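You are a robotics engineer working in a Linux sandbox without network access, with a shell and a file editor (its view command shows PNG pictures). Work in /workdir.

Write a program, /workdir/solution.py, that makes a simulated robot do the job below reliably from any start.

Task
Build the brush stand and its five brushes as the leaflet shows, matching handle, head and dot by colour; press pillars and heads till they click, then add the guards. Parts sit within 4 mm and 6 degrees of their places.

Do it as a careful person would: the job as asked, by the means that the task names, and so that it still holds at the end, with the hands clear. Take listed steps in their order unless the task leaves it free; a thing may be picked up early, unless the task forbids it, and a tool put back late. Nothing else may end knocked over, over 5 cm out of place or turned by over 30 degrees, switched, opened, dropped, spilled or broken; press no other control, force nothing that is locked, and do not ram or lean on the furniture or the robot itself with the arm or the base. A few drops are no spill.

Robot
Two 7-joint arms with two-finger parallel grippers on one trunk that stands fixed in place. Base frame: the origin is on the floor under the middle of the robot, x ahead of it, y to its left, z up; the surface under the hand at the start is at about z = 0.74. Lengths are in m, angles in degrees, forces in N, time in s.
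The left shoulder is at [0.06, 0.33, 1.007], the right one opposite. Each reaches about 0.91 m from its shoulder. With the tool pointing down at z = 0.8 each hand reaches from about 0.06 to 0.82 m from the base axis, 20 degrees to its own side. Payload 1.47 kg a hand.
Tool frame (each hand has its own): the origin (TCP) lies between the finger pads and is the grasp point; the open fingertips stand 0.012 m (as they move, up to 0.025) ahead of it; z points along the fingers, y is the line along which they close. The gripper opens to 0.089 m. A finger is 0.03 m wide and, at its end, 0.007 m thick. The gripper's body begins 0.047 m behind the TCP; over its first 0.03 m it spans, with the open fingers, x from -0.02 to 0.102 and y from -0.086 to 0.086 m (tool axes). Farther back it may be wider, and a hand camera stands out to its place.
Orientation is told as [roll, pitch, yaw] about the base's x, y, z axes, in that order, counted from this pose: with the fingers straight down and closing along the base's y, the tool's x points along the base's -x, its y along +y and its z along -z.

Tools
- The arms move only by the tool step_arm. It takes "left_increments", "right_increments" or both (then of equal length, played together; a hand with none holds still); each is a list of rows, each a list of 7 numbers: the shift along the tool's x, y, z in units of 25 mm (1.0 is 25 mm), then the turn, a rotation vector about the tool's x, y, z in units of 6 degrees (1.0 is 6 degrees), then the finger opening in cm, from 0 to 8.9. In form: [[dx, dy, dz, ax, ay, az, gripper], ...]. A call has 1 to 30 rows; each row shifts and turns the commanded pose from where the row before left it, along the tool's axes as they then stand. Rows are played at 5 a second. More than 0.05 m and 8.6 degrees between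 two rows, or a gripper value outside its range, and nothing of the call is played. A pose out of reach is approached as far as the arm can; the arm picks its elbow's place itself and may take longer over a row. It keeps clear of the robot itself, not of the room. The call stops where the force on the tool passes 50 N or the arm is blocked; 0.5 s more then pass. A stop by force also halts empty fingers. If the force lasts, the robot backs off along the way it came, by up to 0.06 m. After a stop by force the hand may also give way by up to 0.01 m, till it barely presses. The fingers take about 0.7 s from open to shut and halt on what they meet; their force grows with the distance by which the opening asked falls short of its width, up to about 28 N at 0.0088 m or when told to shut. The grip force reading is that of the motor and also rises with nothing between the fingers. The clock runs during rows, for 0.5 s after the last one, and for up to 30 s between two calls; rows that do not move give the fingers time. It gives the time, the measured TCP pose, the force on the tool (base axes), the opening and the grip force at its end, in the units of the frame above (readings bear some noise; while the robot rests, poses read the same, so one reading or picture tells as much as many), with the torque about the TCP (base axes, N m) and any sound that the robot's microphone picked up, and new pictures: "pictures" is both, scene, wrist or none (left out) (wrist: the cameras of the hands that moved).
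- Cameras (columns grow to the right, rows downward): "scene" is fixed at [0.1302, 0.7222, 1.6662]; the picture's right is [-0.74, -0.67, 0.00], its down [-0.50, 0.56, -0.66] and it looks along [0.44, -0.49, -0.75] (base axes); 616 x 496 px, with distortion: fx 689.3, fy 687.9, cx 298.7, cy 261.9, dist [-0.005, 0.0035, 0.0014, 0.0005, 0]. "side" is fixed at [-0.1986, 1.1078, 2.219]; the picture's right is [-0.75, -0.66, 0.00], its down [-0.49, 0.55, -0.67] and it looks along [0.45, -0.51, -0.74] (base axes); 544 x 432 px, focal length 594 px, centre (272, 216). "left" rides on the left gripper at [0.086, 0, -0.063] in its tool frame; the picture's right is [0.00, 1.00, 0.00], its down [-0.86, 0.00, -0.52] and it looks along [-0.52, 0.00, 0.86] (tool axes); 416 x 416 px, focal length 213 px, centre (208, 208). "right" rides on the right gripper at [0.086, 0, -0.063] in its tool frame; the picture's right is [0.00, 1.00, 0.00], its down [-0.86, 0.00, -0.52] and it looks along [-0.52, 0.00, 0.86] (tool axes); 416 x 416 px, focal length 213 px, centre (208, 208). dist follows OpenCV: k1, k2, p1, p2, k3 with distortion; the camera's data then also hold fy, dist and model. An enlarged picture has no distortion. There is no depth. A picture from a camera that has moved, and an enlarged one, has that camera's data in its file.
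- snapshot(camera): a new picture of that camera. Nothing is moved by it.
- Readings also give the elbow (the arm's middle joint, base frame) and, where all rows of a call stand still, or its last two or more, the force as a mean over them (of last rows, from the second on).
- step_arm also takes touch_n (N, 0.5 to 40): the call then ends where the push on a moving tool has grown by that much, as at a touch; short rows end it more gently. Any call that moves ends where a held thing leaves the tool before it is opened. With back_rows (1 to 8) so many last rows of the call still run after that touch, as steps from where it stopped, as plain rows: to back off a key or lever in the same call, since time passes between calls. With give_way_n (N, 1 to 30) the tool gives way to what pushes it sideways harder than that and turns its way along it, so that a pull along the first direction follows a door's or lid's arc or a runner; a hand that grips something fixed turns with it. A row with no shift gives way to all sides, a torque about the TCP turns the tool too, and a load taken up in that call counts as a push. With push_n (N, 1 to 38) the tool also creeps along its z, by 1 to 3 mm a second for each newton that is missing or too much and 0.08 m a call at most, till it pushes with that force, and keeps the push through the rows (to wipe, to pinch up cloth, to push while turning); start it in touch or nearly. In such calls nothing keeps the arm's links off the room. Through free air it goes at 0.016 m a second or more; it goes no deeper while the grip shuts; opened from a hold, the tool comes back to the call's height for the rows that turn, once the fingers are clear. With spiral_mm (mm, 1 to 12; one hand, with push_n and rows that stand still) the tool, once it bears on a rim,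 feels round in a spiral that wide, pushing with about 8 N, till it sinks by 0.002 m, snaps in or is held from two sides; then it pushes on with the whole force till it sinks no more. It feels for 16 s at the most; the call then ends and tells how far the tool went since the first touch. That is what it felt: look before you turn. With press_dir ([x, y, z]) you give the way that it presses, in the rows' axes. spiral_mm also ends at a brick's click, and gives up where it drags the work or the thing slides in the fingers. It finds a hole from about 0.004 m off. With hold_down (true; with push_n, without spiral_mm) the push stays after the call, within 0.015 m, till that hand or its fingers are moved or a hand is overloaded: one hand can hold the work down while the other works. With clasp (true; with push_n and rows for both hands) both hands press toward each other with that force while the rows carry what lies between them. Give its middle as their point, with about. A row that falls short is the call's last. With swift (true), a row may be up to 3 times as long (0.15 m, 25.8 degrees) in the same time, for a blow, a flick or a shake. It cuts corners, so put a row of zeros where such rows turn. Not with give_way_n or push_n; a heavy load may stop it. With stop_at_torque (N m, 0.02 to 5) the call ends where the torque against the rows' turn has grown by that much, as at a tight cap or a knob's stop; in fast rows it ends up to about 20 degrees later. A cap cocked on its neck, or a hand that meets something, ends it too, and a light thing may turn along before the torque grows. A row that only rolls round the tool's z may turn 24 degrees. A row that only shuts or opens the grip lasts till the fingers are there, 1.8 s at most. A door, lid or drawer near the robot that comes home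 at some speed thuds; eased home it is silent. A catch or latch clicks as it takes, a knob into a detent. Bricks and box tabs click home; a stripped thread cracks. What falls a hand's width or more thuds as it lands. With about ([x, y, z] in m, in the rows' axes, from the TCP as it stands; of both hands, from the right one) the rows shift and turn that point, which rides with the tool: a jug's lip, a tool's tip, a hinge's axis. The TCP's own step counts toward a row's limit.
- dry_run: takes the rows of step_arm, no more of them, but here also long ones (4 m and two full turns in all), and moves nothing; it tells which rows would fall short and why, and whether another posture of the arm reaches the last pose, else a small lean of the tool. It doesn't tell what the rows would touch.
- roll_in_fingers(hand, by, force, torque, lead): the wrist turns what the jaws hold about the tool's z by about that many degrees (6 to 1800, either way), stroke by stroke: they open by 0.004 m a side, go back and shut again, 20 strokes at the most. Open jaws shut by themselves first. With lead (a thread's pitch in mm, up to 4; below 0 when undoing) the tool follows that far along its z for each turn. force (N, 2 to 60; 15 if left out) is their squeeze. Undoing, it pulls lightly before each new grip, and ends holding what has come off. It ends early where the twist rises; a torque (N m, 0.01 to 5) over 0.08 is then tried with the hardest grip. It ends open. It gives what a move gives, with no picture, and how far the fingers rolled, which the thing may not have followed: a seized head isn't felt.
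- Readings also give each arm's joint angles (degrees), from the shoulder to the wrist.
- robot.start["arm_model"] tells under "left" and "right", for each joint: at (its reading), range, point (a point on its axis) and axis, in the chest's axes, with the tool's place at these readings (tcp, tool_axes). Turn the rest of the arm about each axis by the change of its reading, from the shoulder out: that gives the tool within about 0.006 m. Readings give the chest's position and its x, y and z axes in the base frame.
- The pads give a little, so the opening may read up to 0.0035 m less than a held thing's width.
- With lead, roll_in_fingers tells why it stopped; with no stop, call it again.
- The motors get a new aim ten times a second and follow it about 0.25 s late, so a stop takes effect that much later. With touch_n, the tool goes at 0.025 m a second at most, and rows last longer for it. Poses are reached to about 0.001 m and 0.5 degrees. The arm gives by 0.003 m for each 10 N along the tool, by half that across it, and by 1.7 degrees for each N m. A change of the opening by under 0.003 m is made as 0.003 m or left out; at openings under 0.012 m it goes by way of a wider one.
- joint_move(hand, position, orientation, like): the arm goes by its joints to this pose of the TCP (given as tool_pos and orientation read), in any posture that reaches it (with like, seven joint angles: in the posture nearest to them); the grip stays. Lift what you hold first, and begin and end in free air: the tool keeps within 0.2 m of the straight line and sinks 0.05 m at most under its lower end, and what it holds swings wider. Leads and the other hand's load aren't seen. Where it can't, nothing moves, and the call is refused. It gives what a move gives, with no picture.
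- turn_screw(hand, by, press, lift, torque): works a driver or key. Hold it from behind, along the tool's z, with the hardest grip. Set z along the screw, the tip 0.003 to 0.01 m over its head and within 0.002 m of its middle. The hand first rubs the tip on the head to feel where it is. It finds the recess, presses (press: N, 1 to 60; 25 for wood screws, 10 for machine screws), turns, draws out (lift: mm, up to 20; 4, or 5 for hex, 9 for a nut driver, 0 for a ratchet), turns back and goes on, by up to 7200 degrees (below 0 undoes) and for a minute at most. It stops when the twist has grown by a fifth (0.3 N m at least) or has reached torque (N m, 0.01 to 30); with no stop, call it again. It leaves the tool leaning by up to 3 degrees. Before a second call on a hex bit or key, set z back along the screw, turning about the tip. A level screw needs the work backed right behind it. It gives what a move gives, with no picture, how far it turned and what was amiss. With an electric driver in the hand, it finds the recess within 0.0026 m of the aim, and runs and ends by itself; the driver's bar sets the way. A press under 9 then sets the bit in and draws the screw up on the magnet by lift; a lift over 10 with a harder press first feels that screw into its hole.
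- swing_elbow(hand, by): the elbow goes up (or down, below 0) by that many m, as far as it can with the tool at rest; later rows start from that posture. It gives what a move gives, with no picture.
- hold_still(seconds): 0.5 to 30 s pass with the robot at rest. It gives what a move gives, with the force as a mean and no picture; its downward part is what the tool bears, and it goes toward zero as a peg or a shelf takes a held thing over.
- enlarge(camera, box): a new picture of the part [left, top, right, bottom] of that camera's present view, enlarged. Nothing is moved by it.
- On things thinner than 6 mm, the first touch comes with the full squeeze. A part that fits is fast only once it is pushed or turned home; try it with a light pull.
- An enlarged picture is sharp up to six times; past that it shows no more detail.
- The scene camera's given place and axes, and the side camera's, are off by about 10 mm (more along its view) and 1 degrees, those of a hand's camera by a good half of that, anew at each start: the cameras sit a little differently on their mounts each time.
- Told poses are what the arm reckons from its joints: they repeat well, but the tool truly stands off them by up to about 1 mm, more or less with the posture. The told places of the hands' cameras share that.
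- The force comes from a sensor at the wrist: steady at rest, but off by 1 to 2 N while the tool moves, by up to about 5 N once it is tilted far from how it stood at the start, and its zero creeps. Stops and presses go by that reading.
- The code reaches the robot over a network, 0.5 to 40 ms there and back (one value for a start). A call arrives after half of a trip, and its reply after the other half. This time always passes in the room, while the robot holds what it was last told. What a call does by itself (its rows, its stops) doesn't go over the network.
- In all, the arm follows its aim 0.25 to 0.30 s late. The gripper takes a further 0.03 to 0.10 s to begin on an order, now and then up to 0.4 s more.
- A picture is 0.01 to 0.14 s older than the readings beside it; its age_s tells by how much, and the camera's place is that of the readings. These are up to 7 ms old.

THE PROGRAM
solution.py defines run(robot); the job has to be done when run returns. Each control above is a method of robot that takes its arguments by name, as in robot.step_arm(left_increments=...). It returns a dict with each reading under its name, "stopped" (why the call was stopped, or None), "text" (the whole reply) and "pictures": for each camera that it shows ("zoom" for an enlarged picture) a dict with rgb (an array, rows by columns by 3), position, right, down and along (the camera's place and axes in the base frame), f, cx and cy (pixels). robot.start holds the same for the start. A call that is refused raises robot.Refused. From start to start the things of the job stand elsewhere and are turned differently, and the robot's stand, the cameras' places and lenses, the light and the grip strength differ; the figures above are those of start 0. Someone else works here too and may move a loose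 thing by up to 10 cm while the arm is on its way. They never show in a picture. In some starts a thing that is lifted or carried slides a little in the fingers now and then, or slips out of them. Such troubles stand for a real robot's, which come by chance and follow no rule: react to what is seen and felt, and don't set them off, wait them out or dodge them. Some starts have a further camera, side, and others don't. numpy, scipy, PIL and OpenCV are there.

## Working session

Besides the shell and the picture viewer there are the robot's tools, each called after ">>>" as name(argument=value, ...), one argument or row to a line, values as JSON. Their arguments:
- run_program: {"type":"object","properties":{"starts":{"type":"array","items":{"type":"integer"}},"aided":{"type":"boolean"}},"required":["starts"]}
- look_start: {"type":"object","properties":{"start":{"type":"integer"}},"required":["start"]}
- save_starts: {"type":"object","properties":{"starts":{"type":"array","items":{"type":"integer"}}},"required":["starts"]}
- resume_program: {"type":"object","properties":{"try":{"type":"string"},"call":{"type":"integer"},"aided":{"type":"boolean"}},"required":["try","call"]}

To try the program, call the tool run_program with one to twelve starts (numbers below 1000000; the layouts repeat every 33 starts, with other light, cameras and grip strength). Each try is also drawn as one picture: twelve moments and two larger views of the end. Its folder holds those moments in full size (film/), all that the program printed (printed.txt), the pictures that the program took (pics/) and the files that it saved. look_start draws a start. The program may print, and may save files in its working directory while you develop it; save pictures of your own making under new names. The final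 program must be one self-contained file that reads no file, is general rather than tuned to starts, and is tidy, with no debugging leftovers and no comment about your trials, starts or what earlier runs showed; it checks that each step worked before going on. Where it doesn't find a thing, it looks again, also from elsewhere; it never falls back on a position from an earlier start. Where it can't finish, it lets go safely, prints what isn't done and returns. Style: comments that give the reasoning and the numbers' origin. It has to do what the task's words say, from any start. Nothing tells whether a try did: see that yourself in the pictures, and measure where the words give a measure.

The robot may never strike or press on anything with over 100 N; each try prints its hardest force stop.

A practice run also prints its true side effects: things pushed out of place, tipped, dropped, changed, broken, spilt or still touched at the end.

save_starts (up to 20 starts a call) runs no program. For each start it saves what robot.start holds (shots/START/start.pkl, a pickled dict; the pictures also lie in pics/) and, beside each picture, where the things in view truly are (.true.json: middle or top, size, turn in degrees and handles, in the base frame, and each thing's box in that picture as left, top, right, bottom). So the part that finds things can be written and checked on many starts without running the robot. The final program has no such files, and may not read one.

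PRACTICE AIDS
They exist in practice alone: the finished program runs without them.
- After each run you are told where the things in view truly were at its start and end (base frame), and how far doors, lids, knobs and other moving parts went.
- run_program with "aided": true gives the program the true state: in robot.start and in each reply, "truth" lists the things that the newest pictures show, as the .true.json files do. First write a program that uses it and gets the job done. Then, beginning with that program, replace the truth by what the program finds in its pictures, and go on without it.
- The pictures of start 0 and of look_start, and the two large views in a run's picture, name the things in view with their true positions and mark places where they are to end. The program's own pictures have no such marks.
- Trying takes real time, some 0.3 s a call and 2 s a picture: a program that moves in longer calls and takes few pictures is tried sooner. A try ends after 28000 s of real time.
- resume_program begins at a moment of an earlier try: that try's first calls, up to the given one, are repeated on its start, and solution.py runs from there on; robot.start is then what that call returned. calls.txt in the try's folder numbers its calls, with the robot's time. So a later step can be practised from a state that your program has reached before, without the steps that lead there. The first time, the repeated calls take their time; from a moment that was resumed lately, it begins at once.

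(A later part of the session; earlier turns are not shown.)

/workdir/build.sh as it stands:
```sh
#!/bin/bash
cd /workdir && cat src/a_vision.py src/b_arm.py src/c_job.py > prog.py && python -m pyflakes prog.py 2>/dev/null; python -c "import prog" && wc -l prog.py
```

>>> run_program(
  starts=[25,26,27,28,30,31,33,34,35,36,37,62],
  aided=true,
)

```text
start 25: the program ran to its end; ended at 745 s after 536 calls; force stops 0; side effects: none; picture: runs/021_start25/film.png
truly, at the start (base frame, m): brush stand base middle [0.68, 0.097, 0.752], turned 174.0 degrees; holder plate middle [0.772, 0.43, 0.756], turned -76.0 degrees; pink brush handle middle [0.629, 0.393, 0.788], turned -76.0 degrees; clear brush guard middle [0.728, -0.072, 0.764], turned -98.0 degrees; teal brush handle middle [0.654, 0.293, 0.788], turned -76.0 degrees; clear brush guard middle [0.721, -0.123, 0.764], turned -98.0 degrees; yellow brush handle middle [0.603, 0.494, 0.788], turned -76.0 degrees; clear brush guard middle [0.714, -0.175, 0.764], turned -98.0 degrees; purple brush handle middle [0.642, 0.343, 0.788], turned -76.0 degrees; clear brush guard middle [0.706, -0.226, 0.764], turned -98.0 degrees; orange brush handle middle [0.616, 0.444, 0.788], turned -76.0 degrees; clear brush guard middle [0.699, -0.278, 0.764], turned -98.0 degrees; stand pillar middle [0.688, 0.45, 0.766], turned -76.0 degrees; stand pillar middle [0.708, 0.373, 0.766], turned -76.0 degrees; pink blending brush head middle [0.617, -0.214, 0.767], turned -98.0 degrees; teal flat top brush head middle [0.639, -0.059, 0.762], turned -98.0 degrees
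truly, at the end (base frame, m): brush stand base middle [0.61, 0.097, 0.752], turned 125.0 degrees; holder plate middle [0.61, 0.098, 0.795], turned -56.0 degrees; pink brush handle middle [0.652, 0.037, 0.792], turned -106.0 degrees; clear brush guard middle [0.61, 0.097, 0.858], turned -56.0 degrees; teal brush handle middle [0.631, 0.068, 0.792], turned -98.0 degrees; clear brush guard middle [0.589, 0.128, 0.857], turned -29.0 degrees; yellow brush handle middle [0.61, 0.098, 0.792], turned -115.0 degrees; clear brush guard middle [0.568, 0.159, 0.857], turned -23.0 degrees; purple brush handle middle [0.589, 0.128, 0.792], turned -97.0 degrees; clear brush guard middle [0.652, 0.037, 0.857], turned -125.0 degrees; orange brush handle middle [0.568, 0.159, 0.792], turned -104.0 degrees; clear brush guard middle [0.631, 0.068, 0.858], turned -19.0 degrees; stand pillar middle [0.553, 0.18, 0.779], turned -102.0 degrees; stand pillar middle [0.667, 0.015, 0.779], turned -106.0 degrees; pink blending brush head middle [0.652, 0.037, 0.851], turned -126.0 degrees; teal flat top brush head middle [0.631, 0.068, 0.846], turned -40.0 degrees
The brush stand is built.

start 26: the program ran to its end; ended at 761 s after 538 calls; force stops 0; side effects: none; picture: runs/021_start26/film.png
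truly, at the start (base frame, m): brush stand base middle [0.622, -0.076, 0.752], turned 119.0 degrees; holder plate middle [0.787, 0.226, 0.756], turned -93.0 degrees; pink brush handle middle [0.639, 0.233, 0.788], turned -93.0 degrees; clear brush guard middle [0.699, -0.244, 0.764], turned -89.0 degrees; teal brush handle middle [0.634, 0.129, 0.788], turned -93.0 degrees; clear brush guard middle [0.7, -0.296, 0.764], turned -89.0 degrees; yellow brush handle middle [0.644, 0.337, 0.788], turned -93.0 degrees; clear brush guard middle [0.7, -0.348, 0.764], turned -89.0 degrees; purple brush handle middle [0.637, 0.181, 0.788], turned -93.0 degrees; clear brush guard middle [0.701, -0.4, 0.764], turned -89.0 degrees; orange brush handle middle [0.642, 0.285, 0.788], turned -93.0 degrees; clear brush guard middle [0.701, -0.452, 0.764], turned -89.0 degrees; stand pillar middle [0.713, 0.269, 0.766], turned -93.0 degrees; stand pillar middle [0.709, 0.189, 0.766], turned -93.0 degrees; pink blending brush head middle [0.611, -0.401, 0.767], turned -89.0 degrees; teal flat top brush head middle [0.609, -0.245, 0.762], turned -89.0 degrees
truly, at the end (base frame, m): brush stand base middle [0.603, -0.045, 0.752], turned 69.0 degrees; holder plate middle [0.603, -0.045, 0.795], turned -111.0 degrees; pink brush handle middle [0.576, -0.115, 0.792], turned -122.0 degrees; clear brush guard middle [0.603, -0.046, 0.858], turned -114.0 degrees; teal brush handle middle [0.589, -0.079, 0.792], turned -112.0 degrees; clear brush guard middle [0.617, -0.011, 0.857], turned -63.0 degrees; yellow brush handle middle [0.603, -0.046, 0.792], turned -127.0 degrees; clear brush guard middle [0.629, 0.023, 0.858], turned -56.0 degrees; purple brush handle middle [0.617, -0.011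, 0.792], turned -109.0 degrees; clear brush guard middle [0.589, -0.079, 0.857], turned -53.0 degrees; orange brush handle middle [0.63, 0.023, 0.792], turned -120.0 degrees; clear brush guard middle [0.577, -0.115, 0.858], turned -46.0 degrees; stand pillar middle [0.639, 0.048, 0.779], turned -113.0 degrees; stand pillar middle [0.567, -0.139, 0.779], turned -123.0 degrees; pink blending brush head middle [0.576, -0.115, 0.851], turned -48.0 degrees; teal flat top brush head middle [0.589, -0.079, 0.846], turned -71.0 degrees
The brush stand is built.

start 27: the program ran to its end; ended at 752 s after 550 calls; force stops 0; side effects: none; picture: runs/021_start27/film.png
truly, at the start (base frame, m): brush stand base middle [0.753, 0.004, 0.752], turned -30.0 degrees; holder plate middle [0.819, 0.247, 0.756], turned -97.0 degrees; pink brush handle middle [0.672, 0.265, 0.788], turned -97.0 degrees; clear brush guard middle [0.77, -0.227, 0.764], turned -96.0 degrees; teal brush handle middle [0.659, 0.162, 0.788], turned -97.0 degrees; clear brush guard middle [0.764, -0.279, 0.764], turned -96.0 degrees; yellow brush handle middle [0.685, 0.369, 0.788], turned -97.0 degrees; clear brush guard middle [0.758, -0.33, 0.764], turned -96.0 degrees; purple brush handle middle [0.665, 0.214, 0.788], turned -97.0 degrees; clear brush guard middle [0.752, -0.382, 0.764], turned -96.0 degrees; orange brush handle middle [0.678, 0.317, 0.788], turned -97.0 degrees; clear brush guard middle [0.746, -0.434, 0.764], turned -96.0 degrees; stand pillar middle [0.748, 0.296, 0.766], turned -97.0 degrees; stand pillar middle [0.738, 0.217, 0.766], turned -97.0 degrees; pink blending brush head middle [0.663, -0.372, 0.767], turned -96.0 degrees; teal flat top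 brush head middle [0.68, -0.217, 0.762], turned -96.0 degrees
truly, at the end (base frame, m): brush stand base middle [0.622, -0.006, 0.752], turned -100.0 degrees; holder plate middle [0.623, -0.006, 0.795], turned -100.0 degrees; pink brush handle middle [0.636, 0.066, 0.792], turned -116.0 degrees; clear brush guard middle [0.623, -0.006, 0.857], turned -115.0 degrees; teal brush handle middle [0.629, 0.03, 0.792], turned -108.0 degrees; clear brush guard middle [0.635, 0.066, 0.857], turned -56.0 degrees; yellow brush handle middle [0.623, -0.006, 0.792], turned -130.0 degrees; clear brush guard middle [0.629, 0.029, 0.857], turned -54.0 degrees; purple brush handle middle [0.616, -0.042, 0.792], turned -121.0 degrees; clear brush guard middle [0.615, -0.042, 0.858], turned -50.0 degrees; orange brush handle middle [0.61, -0.079, 0.792], turned -135.0 degrees; clear brush guard middle [0.609, -0.079, 0.857], turned -44.0 degrees; stand pillar middle [0.605, -0.104, 0.779], turned -134.0 degrees; stand pillar middle [0.64, 0.092, 0.779], turned -108.0 degrees; pink blending brush head middle [0.636, 0.066, 0.851], turned -48.0 degrees; teal flat top brush head middle [0.629, 0.03, 0.846], turned -64.0 degrees
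The brush stand is built.

start 28: the program ran to its end; ended at 755 s after 538 calls; force stops 0; side effects: none; picture: runs/021_start28/film.png
truly, at the start (base frame, m): brush stand base middle [0.649, -0.062, 0.752], turned -57.0 degrees; holder plate middle [0.801, 0.265, 0.756], turned -84.0 degrees; pink brush handle middle [0.654, 0.251, 0.788], turned -84.0 degrees; clear brush guard middle [0.726, -0.242, 0.764], turned -92.0 degrees; teal brush handle middle [0.664, 0.148, 0.788], turned -84.0 degrees; clear brush guard middle [0.724, -0.294, 0.764], turned -92.0 degrees; yellow brush handle middle [0.643, 0.355, 0.788], turned -84.0 degrees; clear brush guard middle [0.722, -0.346, 0.764], turned -92.0 degrees; purple brush handle middle [0.659, 0.199, 0.788], turned -84.0 degrees; clear brush guard middle [0.72, -0.398, 0.764], turned -92.0 degrees; orange brush handle middle [0.648, 0.303, 0.788], turned -84.0 degrees; clear brush guard middle [0.718, -0.45, 0.764], turned -92.0 degrees; stand pillar middle [0.721, 0.298, 0.766], turned -84.0 degrees; stand pillar middle [0.729, 0.218, 0.766], turned -84.0 degrees; pink blending brush head middle [0.63, -0.394, 0.767], turned -92.0 degrees; teal flat top brush head middle [0.636, -0.238, 0.762], turned -92.0 degrees
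truly, at the end (base frame, m): brush stand base middle [0.616, -0.033, 0.752], turned -107.0 degrees; holder plate middle [0.617, -0.032, 0.795], turned -107.0 degrees; pink brush handle middle [0.638, 0.038, 0.792], turned -106.0 degrees; clear brush guard middle [0.616, -0.033, 0.857], turned -112.0 degrees; teal brush handle middle [0.627, 0.003, 0.792], turned -98.0 degrees; clear brush guard middle [0.637, 0.038, 0.857], turned -58.0 degrees; yellow brush handle middle [0.616, -0.033, 0.792], turned -119.0 degrees; clear brush guard middle [0.627, 0.004, 0.857], turned -56.0 degrees; purple brush handle middle [0.606, -0.068, 0.792], turned -109.0 degrees; clear brush guard middle [0.606, -0.068, 0.857], turned -50.0 degrees; orange brush handle middle [0.595, -0.103, 0.792], turned -120.0 degrees; clear brush guard middle [0.595, -0.104, 0.857], turned -44.0 degrees; stand pillar middle [0.588, -0.128, 0.779], turned -122.0 degrees; stand pillar middle [0.645, 0.063, 0.779], turned -100.0 degrees; pink blending brush head middle [0.638, 0.038, 0.851], turned -48.0 degrees; teal flat top brush head middle [0.627, 0.003, 0.846], turned -66.0 degrees
The brush stand is built.

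start 30: the program ran to its end; ended at 750 s after 524 calls; force stops 0; side effects: none; picture: runs/021_start30/film.png
truly, at the start (base frame, m): brush stand base middle [0.527, -0.075, 0.752], turned -74.0 degrees; holder plate middle [0.756, 0.208, 0.756], turned -98.0 degrees; pink brush handle middle [0.609, 0.229, 0.788], turned -98.0 degrees; clear brush guard middle [0.648, -0.259, 0.764], turned -89.0 degrees; teal brush handle middle [0.594, 0.126, 0.788], turned -98.0 degrees; clear brush guard middle [0.648, -0.311, 0.764], turned -89.0 degrees; yellow brush handle middle [0.624, 0.332, 0.788], turned -98.0 degrees; clear brush guard middle [0.649, -0.363, 0.764], turned -89.0 degrees; purple brush handle middle [0.602, 0.178, 0.788], turned -98.0 degrees; clear brush guard middle [0.65, -0.415, 0.764], turned -89.0 degrees; orange brush handle middle [0.617, 0.281, 0.788], turned -98.0 degrees; clear brush guard middle [0.65, -0.467, 0.764], turned -89.0 degrees; stand pillar middle [0.686, 0.258, 0.766], turned -98.0 degrees; stand pillar middle [0.675, 0.179, 0.766], turned -98.0 degrees; pink blending brush head middle [0.56, -0.417, 0.767], turned -89.0 degrees; teal flat top brush head middle [0.558, -0.261, 0.762], turned -89.0 degrees
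truly, at the end (base frame, m): brush stand base middle [0.515, -0.046, 0.752], turned -94.0 degrees; holder plate middle [0.516, -0.046, 0.795], turned -94.0 degrees; pink brush handle middle [0.52, 0.028, 0.792], turned -119.0 degrees; clear brush guard middle [0.516, -0.046, 0.857], turned -99.0 degrees; teal brush handle middle [0.518, -0.009, 0.792], turned -115.0 degrees; clear brush guard middle [0.517, -0.01, 0.857], turned -41.0 degrees; yellow brush handle middle [0.516, -0.046, 0.792], turned -138.0 degrees; clear brush guard middle [0.52, 0.027, 0.857], turned -38.0 degrees; purple brush handle middle [0.513, -0.082, 0.792], turned -123.0 degrees; clear brush guard middle [0.513, -0.083, 0.857], turned -33.0 degrees; orange brush handle middle [0.511, -0.12, 0.792], turned -139.0 degrees; clear brush guard middle [0.511, -0.121, 0.857], turned -26.0 degrees; stand pillar middle [0.509, -0.145, 0.779], turned -139.0 degrees; stand pillar middle [0.522, 0.054, 0.779], turned -115.0 degrees; pink blending brush head middle [0.52, 0.028, 0.851], turned -29.0 degrees; teal flat top brush head middle [0.518, -0.009, 0.846], turned -48.0 degrees
The brush stand is built.

start 31: the program ran to its end; ended at 762 s after 522 calls; force stops 0; side effects: none; picture: runs/021_start31/film.png
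truly, at the start (base frame, m): brush stand base middle [0.709, 0.104, 0.752], turned 143.0 degrees; holder plate middle [0.816, 0.412, 0.756], turned -86.0 degrees; pink brush handle middle [0.668, 0.401, 0.788], turned -86.0 degrees; clear brush guard middle [0.761, -0.066, 0.764], turned -90.0 degrees; teal brush handle middle [0.676, 0.297, 0.788], turned -86.0 degrees; clear brush guard middle [0.762, -0.118, 0.764], turned -90.0 degrees; yellow brush handle middle [0.661, 0.504, 0.788], turned -86.0 degrees; clear brush guard middle [0.762, -0.17, 0.764], turned -90.0 degrees; purple brush handle middle [0.672, 0.349, 0.788], turned -86.0 degrees; clear brush guard middle [0.763, -0.222, 0.764], turned -90.0 degrees; orange brush handle middle [0.665, 0.452, 0.788], turned -86.0 degrees; clear brush guard middle [0.763, -0.274, 0.764], turned -90.0 degrees; stand pillar middle [0.737, 0.446, 0.766], turned -86.0 degrees; stand pillar middle [0.743, 0.366, 0.766], turned -86.0 degrees; pink blending brush head middle [0.673, -0.223, 0.767], turned -90.0 degrees; teal flat top brush head middle [0.671, -0.067, 0.762], turned -90.0 degrees
truly, at the end (base frame, m): brush stand base middle [0.678, 0.103, 0.752], turned 124.0 degrees; holder plate middle [0.678, 0.103, 0.795], turned -56.0 degrees; pink brush handle middle [0.718, 0.041, 0.792], turned -116.0 degrees; clear brush guard middle [0.717, 0.042, 0.858], turned 180.0 degrees; teal brush handle middle [0.699, 0.072, 0.792], turned -102.0 degrees; clear brush guard middle [0.658, 0.133, 0.858], turned -19.0 degrees; yellow brush handle middle [0.678, 0.103, 0.792], turned -122.0 degrees; clear brush guard middle [0.637, 0.165, 0.858], turned -20.0 degrees; purple brush handle middle [0.657, 0.134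, 0.792], turned -96.0 degrees; clear brush guard middle [0.678, 0.103, 0.857], turned -14.0 degrees; orange brush handle middle [0.637, 0.164, 0.792], turned -112.0 degrees; clear brush guard middle [0.699, 0.072, 0.857], turned -112.0 degrees; stand pillar middle [0.623, 0.186, 0.779], turned -113.0 degrees; stand pillar middle [0.733, 0.02, 0.779], turned -100.0 degrees; pink blending brush head middle [0.718, 0.041, 0.851], turned -123.0 degrees; teal flat top brush head middle [0.699, 0.072, 0.846], turned -128.0 degrees
The brush stand is built.

start 33: the program ran to its end; ended at 756 s after 542 calls; force stops 0; side effects: none; picture: runs/021_start33/film.png
truly, at the start (base frame, m): brush stand base middle [0.683, 0.119, 0.752], turned -17.0 degrees; holder plate middle [0.727, 0.418, 0.756], turned -96.0 degrees; pink brush handle middle [0.58, 0.433, 0.788], turned -96.0 degrees; clear brush guard middle [0.669, -0.042, 0.764], turned -87.0 degrees; teal brush handle middle [0.569, 0.33, 0.788], turned -96.0 degrees; clear brush guard middle [0.672, -0.094, 0.764], turned -87.0 degrees; yellow brush handle middle [0.59, 0.536, 0.788], turned -96.0 degrees; clear brush guard middle [0.675, -0.146, 0.764], turned -87.0 degrees; purple brush handle middle [0.574, 0.381, 0.788], turned -96.0 degrees; clear brush guard middle [0.678, -0.198, 0.764], turned -87.0 degrees; orange brush handle middle [0.585, 0.485, 0.788], turned -96.0 degrees; clear brush guard middle [0.681, -0.25, 0.764], turned -87.0 degrees; stand pillar middle [0.655, 0.465, 0.766], turned -96.0 degrees; stand pillar middle [0.647, 0.386, 0.766], turned -96.0 degrees; pink blending brush head middle [0.588, -0.203, 0.767], turned -87.0 degrees; teal flat top brush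 head middle [0.579, -0.048, 0.762], turned -87.0 degrees
truly, at the end (base frame, m): brush stand base middle [0.593, 0.109, 0.752], turned -47.0 degrees; holder plate middle [0.593, 0.109, 0.795], turned -47.0 degrees; pink brush handle middle [0.542, 0.162, 0.792], turned -128.0 degrees; clear brush guard middle [0.594, 0.109, 0.857], turned -148.0 degrees; teal brush handle middle [0.568, 0.135, 0.792], turned -116.0 degrees; clear brush guard middle [0.618, 0.081, 0.858], turned -116.0 degrees; yellow brush handle middle [0.594, 0.109, 0.792], turned -140.0 degrees; clear brush guard middle [0.644, 0.055, 0.858], turned -115.0 degrees; purple brush handle middle [0.619, 0.082, 0.792], turned -124.0 degrees; clear brush guard middle [0.542, 0.161, 0.858], turned -4.0 degrees; orange brush handle middle [0.644, 0.054, 0.792], turned -141.0 degrees; clear brush guard middle [0.568, 0.135, 0.858], turned -101.0 degrees; stand pillar middle [0.662, 0.036, 0.779], turned -133.0 degrees; stand pillar middle [0.525, 0.182, 0.779], turned -119.0 degrees; pink blending brush head middle [0.542, 0.162, 0.851], turned -6.0 degrees; teal flat top brush head middle [0.568, 0.135, 0.846], turned -121.0 degrees
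The brush stand is built.

start 34: the program ran to its end; ended at 757 s after 531 calls; force stops 0; side effects: none; picture: runs/021_start34/film.png
truly, at the start (base frame, m): brush stand base middle [0.695, 0.099, 0.752], turned 21.0 degrees; holder plate middle [0.723, 0.406, 0.756], turned -91.0 degrees; pink brush handle middle [0.575, 0.409, 0.788], turned -91.0 degrees; clear brush guard middle [0.684, -0.087, 0.764], turned -92.0 degrees; teal brush handle middle [0.573, 0.305, 0.788], turned -91.0 degrees; clear brush guard middle [0.682, -0.139, 0.764], turned -92.0 degrees; yellow brush handle middle [0.577, 0.513, 0.788], turned -91.0 degrees; clear brush guard middle [0.68, -0.191, 0.764], turned -92.0 degrees; purple brush handle middle [0.574, 0.357, 0.788], turned -91.0 degrees; clear brush guard middle [0.678, -0.243, 0.764], turned -92.0 degrees; orange brush handle middle [0.576, 0.461, 0.788], turned -91.0 degrees; clear brush guard middle [0.676, -0.295, 0.764], turned -92.0 degrees; stand pillar middle [0.648, 0.448, 0.766], turned -91.0 degrees; stand pillar middle [0.646, 0.368, 0.766], turned -91.0 degrees; pink blending brush head middle [0.588, -0.24, 0.767], turned -92.0 degrees; teal flat top brush head middle [0.594, -0.084, 0.762], turned -92.0 degrees
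truly, at the end (base frame, m): brush stand base middle [0.585, 0.079, 0.752], turned -59.0 degrees; holder plate middle [0.586, 0.078, 0.795], turned -59.0 degrees; pink brush handle middle [0.547, 0.142, 0.792], turned -122.0 degrees; clear brush guard middle [0.586, 0.078, 0.857], turned -82.0 degrees; teal brush handle middle [0.567, 0.11, 0.792], turned -114.0 degrees; clear brush guard middle [0.57, 0.107, 0.857], turned -26.0 degrees; yellow brush handle middle [0.586, 0.079, 0.792], turned -137.0 degrees; clear brush guard middle [0.548, 0.141, 0.857], turned -21.0 degrees; purple brush handle middle [0.605, 0.047, 0.792], turned -120.0 degrees; clear brush guard middle [0.605, 0.046, 0.857], turned -16.0 degrees; orange brush handle middle [0.624, 0.015, 0.792], turned -135.0 degrees; clear brush guard middle [0.624, 0.015, 0.857], turned -20.0 degrees; stand pillar middle [0.637, -0.007, 0.779], turned -133.0 degrees; stand pillar middle [0.533, 0.164, 0.779], turned -115.0 degrees; pink blending brush head middle [0.547, 0.142, 0.851], turned -18.0 degrees; teal flat top brush head middle [0.569, 0.108, 0.846], turned -32.0 degrees
The brush stand is built.

start 35: the program ran to its end; ended at 818 s after 579 calls; force stops 0; side effects: none; picture: runs/021_start35/film.png
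truly, at the start (base frame, m): brush stand base middle [0.537, 0.024, 0.752], turned -107.0 degrees; holder plate middle [0.761, 0.33, 0.756], turned -95.0 degrees; pink brush handle middle [0.614, 0.342, 0.788], turned -95.0 degrees; clear brush guard middle [0.65, -0.19, 0.764], turned -85.0 degrees; teal brush handle middle [0.605, 0.239, 0.788], turned -95.0 degrees; clear brush guard middle [0.655, -0.242, 0.764], turned -85.0 degrees; yellow brush handle middle [0.623, 0.446, 0.788], turned -95.0 degrees; clear brush guard middle [0.659, -0.294, 0.764], turned -85.0 degrees; purple brush handle middle [0.609, 0.291, 0.788], turned -95.0 degrees; clear brush guard middle [0.663, -0.346, 0.764], turned -85.0 degrees; orange brush handle middle [0.618, 0.394, 0.788], turned -95.0 degrees; clear brush guard middle [0.667, -0.397, 0.764], turned -85.0 degrees; stand pillar middle [0.689, 0.376, 0.766], turned -95.0 degrees; stand pillar middle [0.682, 0.296, 0.766], turned -95.0 degrees; pink blending brush head middle [0.573, -0.353, 0.767], turned -85.0 degrees; teal flat top brush head middle [0.561, -0.197, 0.762], turned -85.0 degrees
truly, at the end (base frame, m): brush stand base middle [0.535, 0.024, 0.752], turned -107.0 degrees; holder plate middle [0.535, 0.024, 0.795], turned -107.0 degrees; pink brush handle middle [0.557, 0.095, 0.792], turned -119.0 degrees; clear brush guard middle [0.534, 0.025, 0.857], turned -112.0 degrees; teal brush handle middle [0.545, 0.06, 0.792], turned -117.0 degrees; clear brush guard middle [0.545, 0.061, 0.857], turned -56.0 degrees; yellow brush handle middle [0.535, 0.025, 0.792], turned -134.0 degrees; clear brush guard middle [0.556, 0.095, 0.857], turned -48.0 degrees; purple brush handle middle [0.524, -0.011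, 0.792], turned -128.0 degrees; clear brush guard middle [0.513, -0.046, 0.857], turned -47.0 degrees; orange brush handle middle [0.513, -0.046, 0.792], turned -136.0 degrees; clear brush guard middle [0.523, -0.011, 0.857], turned -44.0 degrees; stand pillar middle [0.506, -0.071, 0.779], turned -142.0 degrees; stand pillar middle [0.564, 0.12, 0.779], turned -116.0 degrees; pink blending brush head middle [0.557, 0.095, 0.851], turned -41.0 degrees; teal flat top brush head middle [0.545, 0.06, 0.846], turned -63.0 degrees
The brush stand is built.

start 36: the program ran to its end; ended at 784 s after 561 calls; force stops 0; side effects: none; picture: runs/021_start36/film.png
truly, at the start (base frame, m): brush stand base middle [0.649, 0.159, 0.752], turned -20.0 degrees; holder plate middle [0.762, 0.441, 0.756], turned -93.0 degrees; pink brush handle middle [0.614, 0.448, 0.788], turned -93.0 degrees; clear brush guard middle [0.746, -0.054, 0.764], turned -103.0 degrees; teal brush handle middle [0.609, 0.344, 0.788], turned -93.0 degrees; clear brush guard middle [0.735, -0.105, 0.764], turned -103.0 degrees; yellow brush handle middle [0.619, 0.552, 0.788], turned -93.0 degrees; clear brush guard middle [0.723, -0.156, 0.764], turned -103.0 degrees; purple brush handle middle [0.612, 0.396, 0.788], turned -93.0 degrees; clear brush guard middle [0.711, -0.206, 0.764], turned -103.0 degrees; orange brush handle middle [0.617, 0.5, 0.788], turned -93.0 degrees; clear brush guard middle [0.7, -0.257, 0.764], turned -103.0 degrees; stand pillar middle [0.688, 0.484, 0.766], turned -93.0 degrees; stand pillar middle [0.684, 0.404, 0.766], turned -93.0 degrees; pink blending brush head middle [0.624, -0.186, 0.767], turned -103.0 degrees; teal flat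 top brush head middle [0.659, -0.034, 0.762], turned -103.0 degrees
truly, at the end (base frame, m): brush stand base middle [0.63, 0.119, 0.752], turned -51.0 degrees; holder plate middle [0.631, 0.119, 0.795], turned -51.0 degrees; pink brush handle middle [0.583, 0.176, 0.792], turned -115.0 degrees; clear brush guard middle [0.655, 0.091, 0.857], turned -139.0 degrees; teal brush handle middle [0.607, 0.148, 0.792], turned -113.0 degrees; clear brush guard middle [0.677, 0.061, 0.857], turned -134.0 degrees; yellow brush handle middle [0.631, 0.119, 0.792], turned -132.0 degrees; clear brush guard middle [0.583, 0.176, 0.858], turned -23.0 degrees; purple brush handle middle [0.654, 0.091, 0.792], turned -125.0 degrees; clear brush guard middle [0.607, 0.149, 0.858], turned -21.0 degrees; orange brush handle middle [0.678, 0.062, 0.792], turned -133.0 degrees; clear brush guard middle [0.632, 0.119, 0.857], turned 164.0 degrees; stand pillar middle [0.694, 0.042, 0.779], turned -130.0 degrees; stand pillar middle [0.567, 0.197, 0.779], turned -115.0 degrees; pink blending brush head middle [0.583, 0.176, 0.851], turned -22.0 degrees; teal flat top brush head middle [0.607, 0.148, 0.846], turned -40.0 degrees
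The brush stand is built.

start 37: the program ran to its end; ended at 777 s after 533 calls; force stops 0; side effects: none; picture: runs/021_start37/film.png
truly, at the start (base frame, m): brush stand base middle [0.718, -0.021, 0.752], turned -39.0 degrees; holder plate middle [0.83, 0.286, 0.756], turned -92.0 degrees; pink brush handle middle [0.683, 0.292, 0.788], turned -92.0 degrees; clear brush guard middle [0.76, -0.237, 0.764], turned -84.0 degrees; teal brush handle middle [0.678, 0.188, 0.788], turned -92.0 degrees; clear brush guard middle [0.765, -0.289, 0.764], turned -84.0 degrees; yellow brush handle middle [0.687, 0.396, 0.788], turned -92.0 degrees; clear brush guard middle [0.771, -0.341, 0.764], turned -84.0 degrees; purple brush handle middle [0.68, 0.24, 0.788], turned -92.0 degrees; clear brush guard middle [0.777, -0.392, 0.764], turned -84.0 degrees; orange brush handle middle [0.685, 0.344, 0.788], turned -92.0 degrees; clear brush guard middle [0.782, -0.444, 0.764], turned -84.0 degrees; stand pillar middle [0.756, 0.329, 0.766], turned -92.0 degrees; stand pillar middle [0.753, 0.249, 0.766], turned -92.0 degrees; pink blending brush head middle [0.687, -0.402, 0.767], turned -84.0 degrees; teal flat top brush head middle [0.67, -0.247, 0.762], turned -84.0 degrees
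truly, at the end (base frame, m): brush stand base middle [0.628, 0.019, 0.752], turned -89.0 degrees; holder plate middle [0.628, 0.019, 0.795], turned -89.0 degrees; pink brush handle middle [0.627, 0.093, 0.792], turned -112.0 degrees; clear brush guard middle [0.628, 0.02, 0.857], turned -90.0 degrees; teal brush handle middle [0.627, 0.056, 0.792], turned -105.0 degrees; clear brush guard middle [0.627, 0.056, 0.857], turned -33.0 degrees; yellow brush handle middle [0.629, 0.019, 0.792], turned -128.0 degrees; clear brush guard middle [0.626, 0.094, 0.857], turned -31.0 degrees; purple brush handle middle [0.629, -0.018, 0.792], turned -115.0 degrees; clear brush guard middle [0.63, -0.018, 0.857], turned -25.0 degrees; orange brush handle middle [0.63, -0.055, 0.792], turned -127.0 degrees; clear brush guard middle [0.631, -0.055, 0.857], turned -19.0 degrees; stand pillar middle [0.631, -0.081, 0.779], turned -129.0 degrees; stand pillar middle [0.626, 0.119, 0.779], turned -104.0 degrees; pink blending brush head middle [0.627, 0.093, 0.851], turned -24.0 degrees; teal flat top brush head middle [0.627, 0.056, 0.846], turned -38.0 degrees
The brush stand is built.

start 62: the program ran to its end; ended at 755 s after 539 calls; force stops 0; side effects: none; picture: runs/021_start62/film.png
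truly, at the start (base frame, m): brush stand base middle [0.699, 0.072, 0.752], turned -147.0 degrees; holder plate middle [0.843, 0.376, 0.756], turned -88.0 degrees; pink brush handle middle [0.695, 0.37, 0.788], turned -88.0 degrees; clear brush guard middle [0.751, -0.138, 0.764], turned -83.0 degrees; teal brush handle middle [0.698, 0.266, 0.788], turned -88.0 degrees; clear brush guard middle [0.757, -0.19, 0.764], turned -83.0 degrees; yellow brush handle middle [0.691, 0.474, 0.788], turned -88.0 degrees; clear brush guard middle [0.763, -0.242, 0.764], turned -83.0 degrees; purple brush handle middle [0.697, 0.318, 0.788], turned -88.0 degrees; clear brush guard middle [0.768, -0.293, 0.764], turned -83.0 degrees; orange brush handle middle [0.693, 0.422, 0.788], turned -88.0 degrees; clear brush guard middle [0.774, -0.345, 0.764], turned -83.0 degrees; stand pillar middle [0.765, 0.413, 0.766], turned -88.0 degrees; stand pillar middle [0.768, 0.333, 0.766], turned -88.0 degrees; pink blending brush head middle [0.679, -0.304, 0.767], turned -83.0 degrees; teal flat top brush head middle [0.661, -0.149, 0.762], turned -83.0 degrees
truly, at the end (base frame, m): brush stand base middle [0.63, 0.021, 0.752], turned -87.0 degrees; holder plate middle [0.631, 0.021, 0.795], turned -87.0 degrees; pink brush handle middle [0.627, 0.095, 0.792], turned -114.0 degrees; clear brush guard middle [0.629, 0.057, 0.857], turned -94.0 degrees; teal brush handle middle [0.629, 0.057, 0.792], turned -109.0 degrees; clear brush guard middle [0.63, 0.022, 0.857], turned -39.0 degrees; yellow brush handle middle [0.63, 0.021, 0.792], turned -128.0 degrees; clear brush guard middle [0.626, 0.094, 0.857], turned -34.0 degrees; purple brush handle middle [0.632, -0.017, 0.792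], turned -120.0 degrees; clear brush guard middle [0.635, -0.053, 0.857], turned -31.0 degrees; orange brush handle middle [0.635, -0.053, 0.792], turned -130.0 degrees; clear brush guard middle [0.632, -0.017, 0.857], turned -29.0 degrees; stand pillar middle [0.635, -0.079, 0.779], turned -131.0 degrees; stand pillar middle [0.625, 0.121, 0.779], turned -108.0 degrees; pink blending brush head middle [0.627, 0.095, 0.851], turned -28.0 degrees; teal flat top brush head middle [0.629, 0.057, 0.846], turned -47.0 degrees
The brush stand is built.
```

```bash
cd /workdir && ./build.sh && wc -l prog.py && python st.py 021 2>&1 | tail -40
```

```text
1116 prog.py
1116 prog.py
021_start36 INSERT 11handles False gap 49.7
find_board    BASE           27 score [0.24 0.71 0.76] start35:07plate |d|  err [ 1.81 10.74 37.43]
find_board    PLATE          12 score [0.76 0.77 0.79] start30:07plate |d|  err [1.07 1.29 2.91]
find_board    STAND           6 score [0.44 0.45 0.49] start35:24guards |d|  err [0.47 0.94 1.17]
find_board    TRAY           48 score [0.65 0.69 0.78] start36:01camera |d|  err 
fit_part      GUARD          60 score [0.26 0.28 0.31] start26:22guards |d| [0.64 1.5 ] err [1.32 1.94 2.22]
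fit_part      HANDLE         60 score [0.45 0.49 0.53] start30:13handles |d| [0.57 1.52] err [0.74 1.36 2.53]
fit_part      HEAD           60 score [0.39 0.45 0.5 ] start31:17heads |d| [0.64 1.53] err [1.14 1.59 1.84]
fit_part      PILLAR         24 score [0.54 0.57 0.61] start34:06pillars |d| [0.41 1.75] err [0.61 1.33 2.67]
fit_plate     BASE           14 score [0.08 0.53 0.64] start35:07plate |d| [0.41 9.51] err [ 1.17  2.09 60.2 ]
fit_plate     PLATE          12 score [0.55 0.56 0.59] start31:07plate |d| [0.43 0.85] err [0.69 1.12 2.16]
insert        HANDLE          9 score [0.46 0.47 0.52] start27:10handles |d| [0.78 1.61] err [0.92 1.39 1.39]
see_held_part GUARD          62 score [0.23 0.28 0.35] start34:24guards |d| [0.41 1.43] err [1.06 2.23 2.95] dz [-1.6  -0.9  -0.15  0.89  1.5 ] ez [-1.5  -0.15  1.6 ]
see_held_part HEAD           62 score [0.3  0.36 0.4 ] start62:17heads |d| [0.5  1.81] err [0.92 2.12 2.42] dz [-3.3  -1.4  -0.15  1.18  2.2 ] ez [-2.  -0.4  2. ]
see_held_part PILLAR         25 score [0.41 0.44 0.48] start30:05pillars |d| [0.36 1.21] err [0.73 1.62 2.31] dz [-0.8  -0.56  0.1   0.96  1.3 ] ez [-0.9  0.1  0.7]
see_held_part WHOLE_HANDLE   63 score [0.29 0.33 0.38] start30:10handles |d| [0.41 1.5 ] err [0.95 1.74 2.64] dz [-0.8 -0.4  0.1  0.8  1.6] ez [-0.8  0.2  1.7]
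see_target    HANDLE         62 score [0.06 0.52 0.56] start35:16heads |d| [ 0.5  11.84] err [ 0.8   1.43 78.74]
see_target    HEAD           62 score [0.06 0.43 0.49] start35:24guards |d| [0.71 8.1 ] err [0.76 1.65 1.8 ]
see_target    HOLE           63 score [0.15 0.6  0.67] start35:10handles |d| [0.4  8.94] err 
see_target    PEG            25 score [0.05 0.51 0.57] start35:06pillars |d| [0.41 7.57] err 
set_base      BASE           11 score [0.7  0.72 0.75] start28:04base |d| [0.5  1.66] err [0.78 1.25 2.42]
sight_parts   GUARD          60 score [0.36 0.38 0.4 ] start27:20guards |d| [104.25 108.3 ] err [ 77.74 104.18 155.87]
sight_parts   HANDLE         96 score [0.27 0.36 0.41] start30:10handles |d| [ 79.87 120.99] err [0.69 1.37 2.26]
sight_parts   HEAD           72 score [0.28 0.32 0.38] start30:18heads |d| [ 99.54 124.15] err [0.99 1.82 2.55]
sight_parts   PILLAR         24 score [0.23 0.23 0.26] start26:05pillars |d| [41.02 78.56] err [73.37 79.99 82.4 ]
sight_parts   PLATE          24 score [0.76 0.77 0.79] start30:05pillars |d| [87.79 88.09] err [1.01 1.48 2.73]
take_part     GUARD          60 score [0.33 0.35 0.4 ] start27:24guards |d| [0.76 1.6 ] err [1.26 2.07 2.37]
take_part     HANDLE         60 score [0.4  0.44 0.5 ] start27:10handles |d| [0.41 1.34] err [0.6  1.21 2.84]
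take_part     HEAD           60 score [0.42 0.45 0.49] start27:16heads |d| [0.71 1.58] err [0.94 1.58 1.7 ]
take_part     PILLAR         24 score [0.31 0.32 0.35] start30:05pillars |d| [0.56 1.41] err [0.67 1.29 2.38]
down pillars 24 [0.8  0.86 1.3  4.58 9.  ]
off 218 [0.  0.2 0.5 0.9 1.3]
pillars 24 [-5.4  -2.87 -0.35  0.62  1.  ]
down plate 13 [-0.9 -0.2 -0.1  0.7  9.4]
down handles 61 [-0.6 -0.5  0.4  5.7 49.7]
handles 61 [-0.6 -0.5  0.4  6.1 49.7]
down heads 60 [4.6  5.7  7.15 8.23 9.8 ]
heads 60 [-4.3  -2.11 -0.8   0.91  2.4 ]
down guards 60 [-2.4  -1.41 -0.85  0.01  1.  ]
guards 60 [-2.4  -1.41 -0.85  0.01  1.  ]
```

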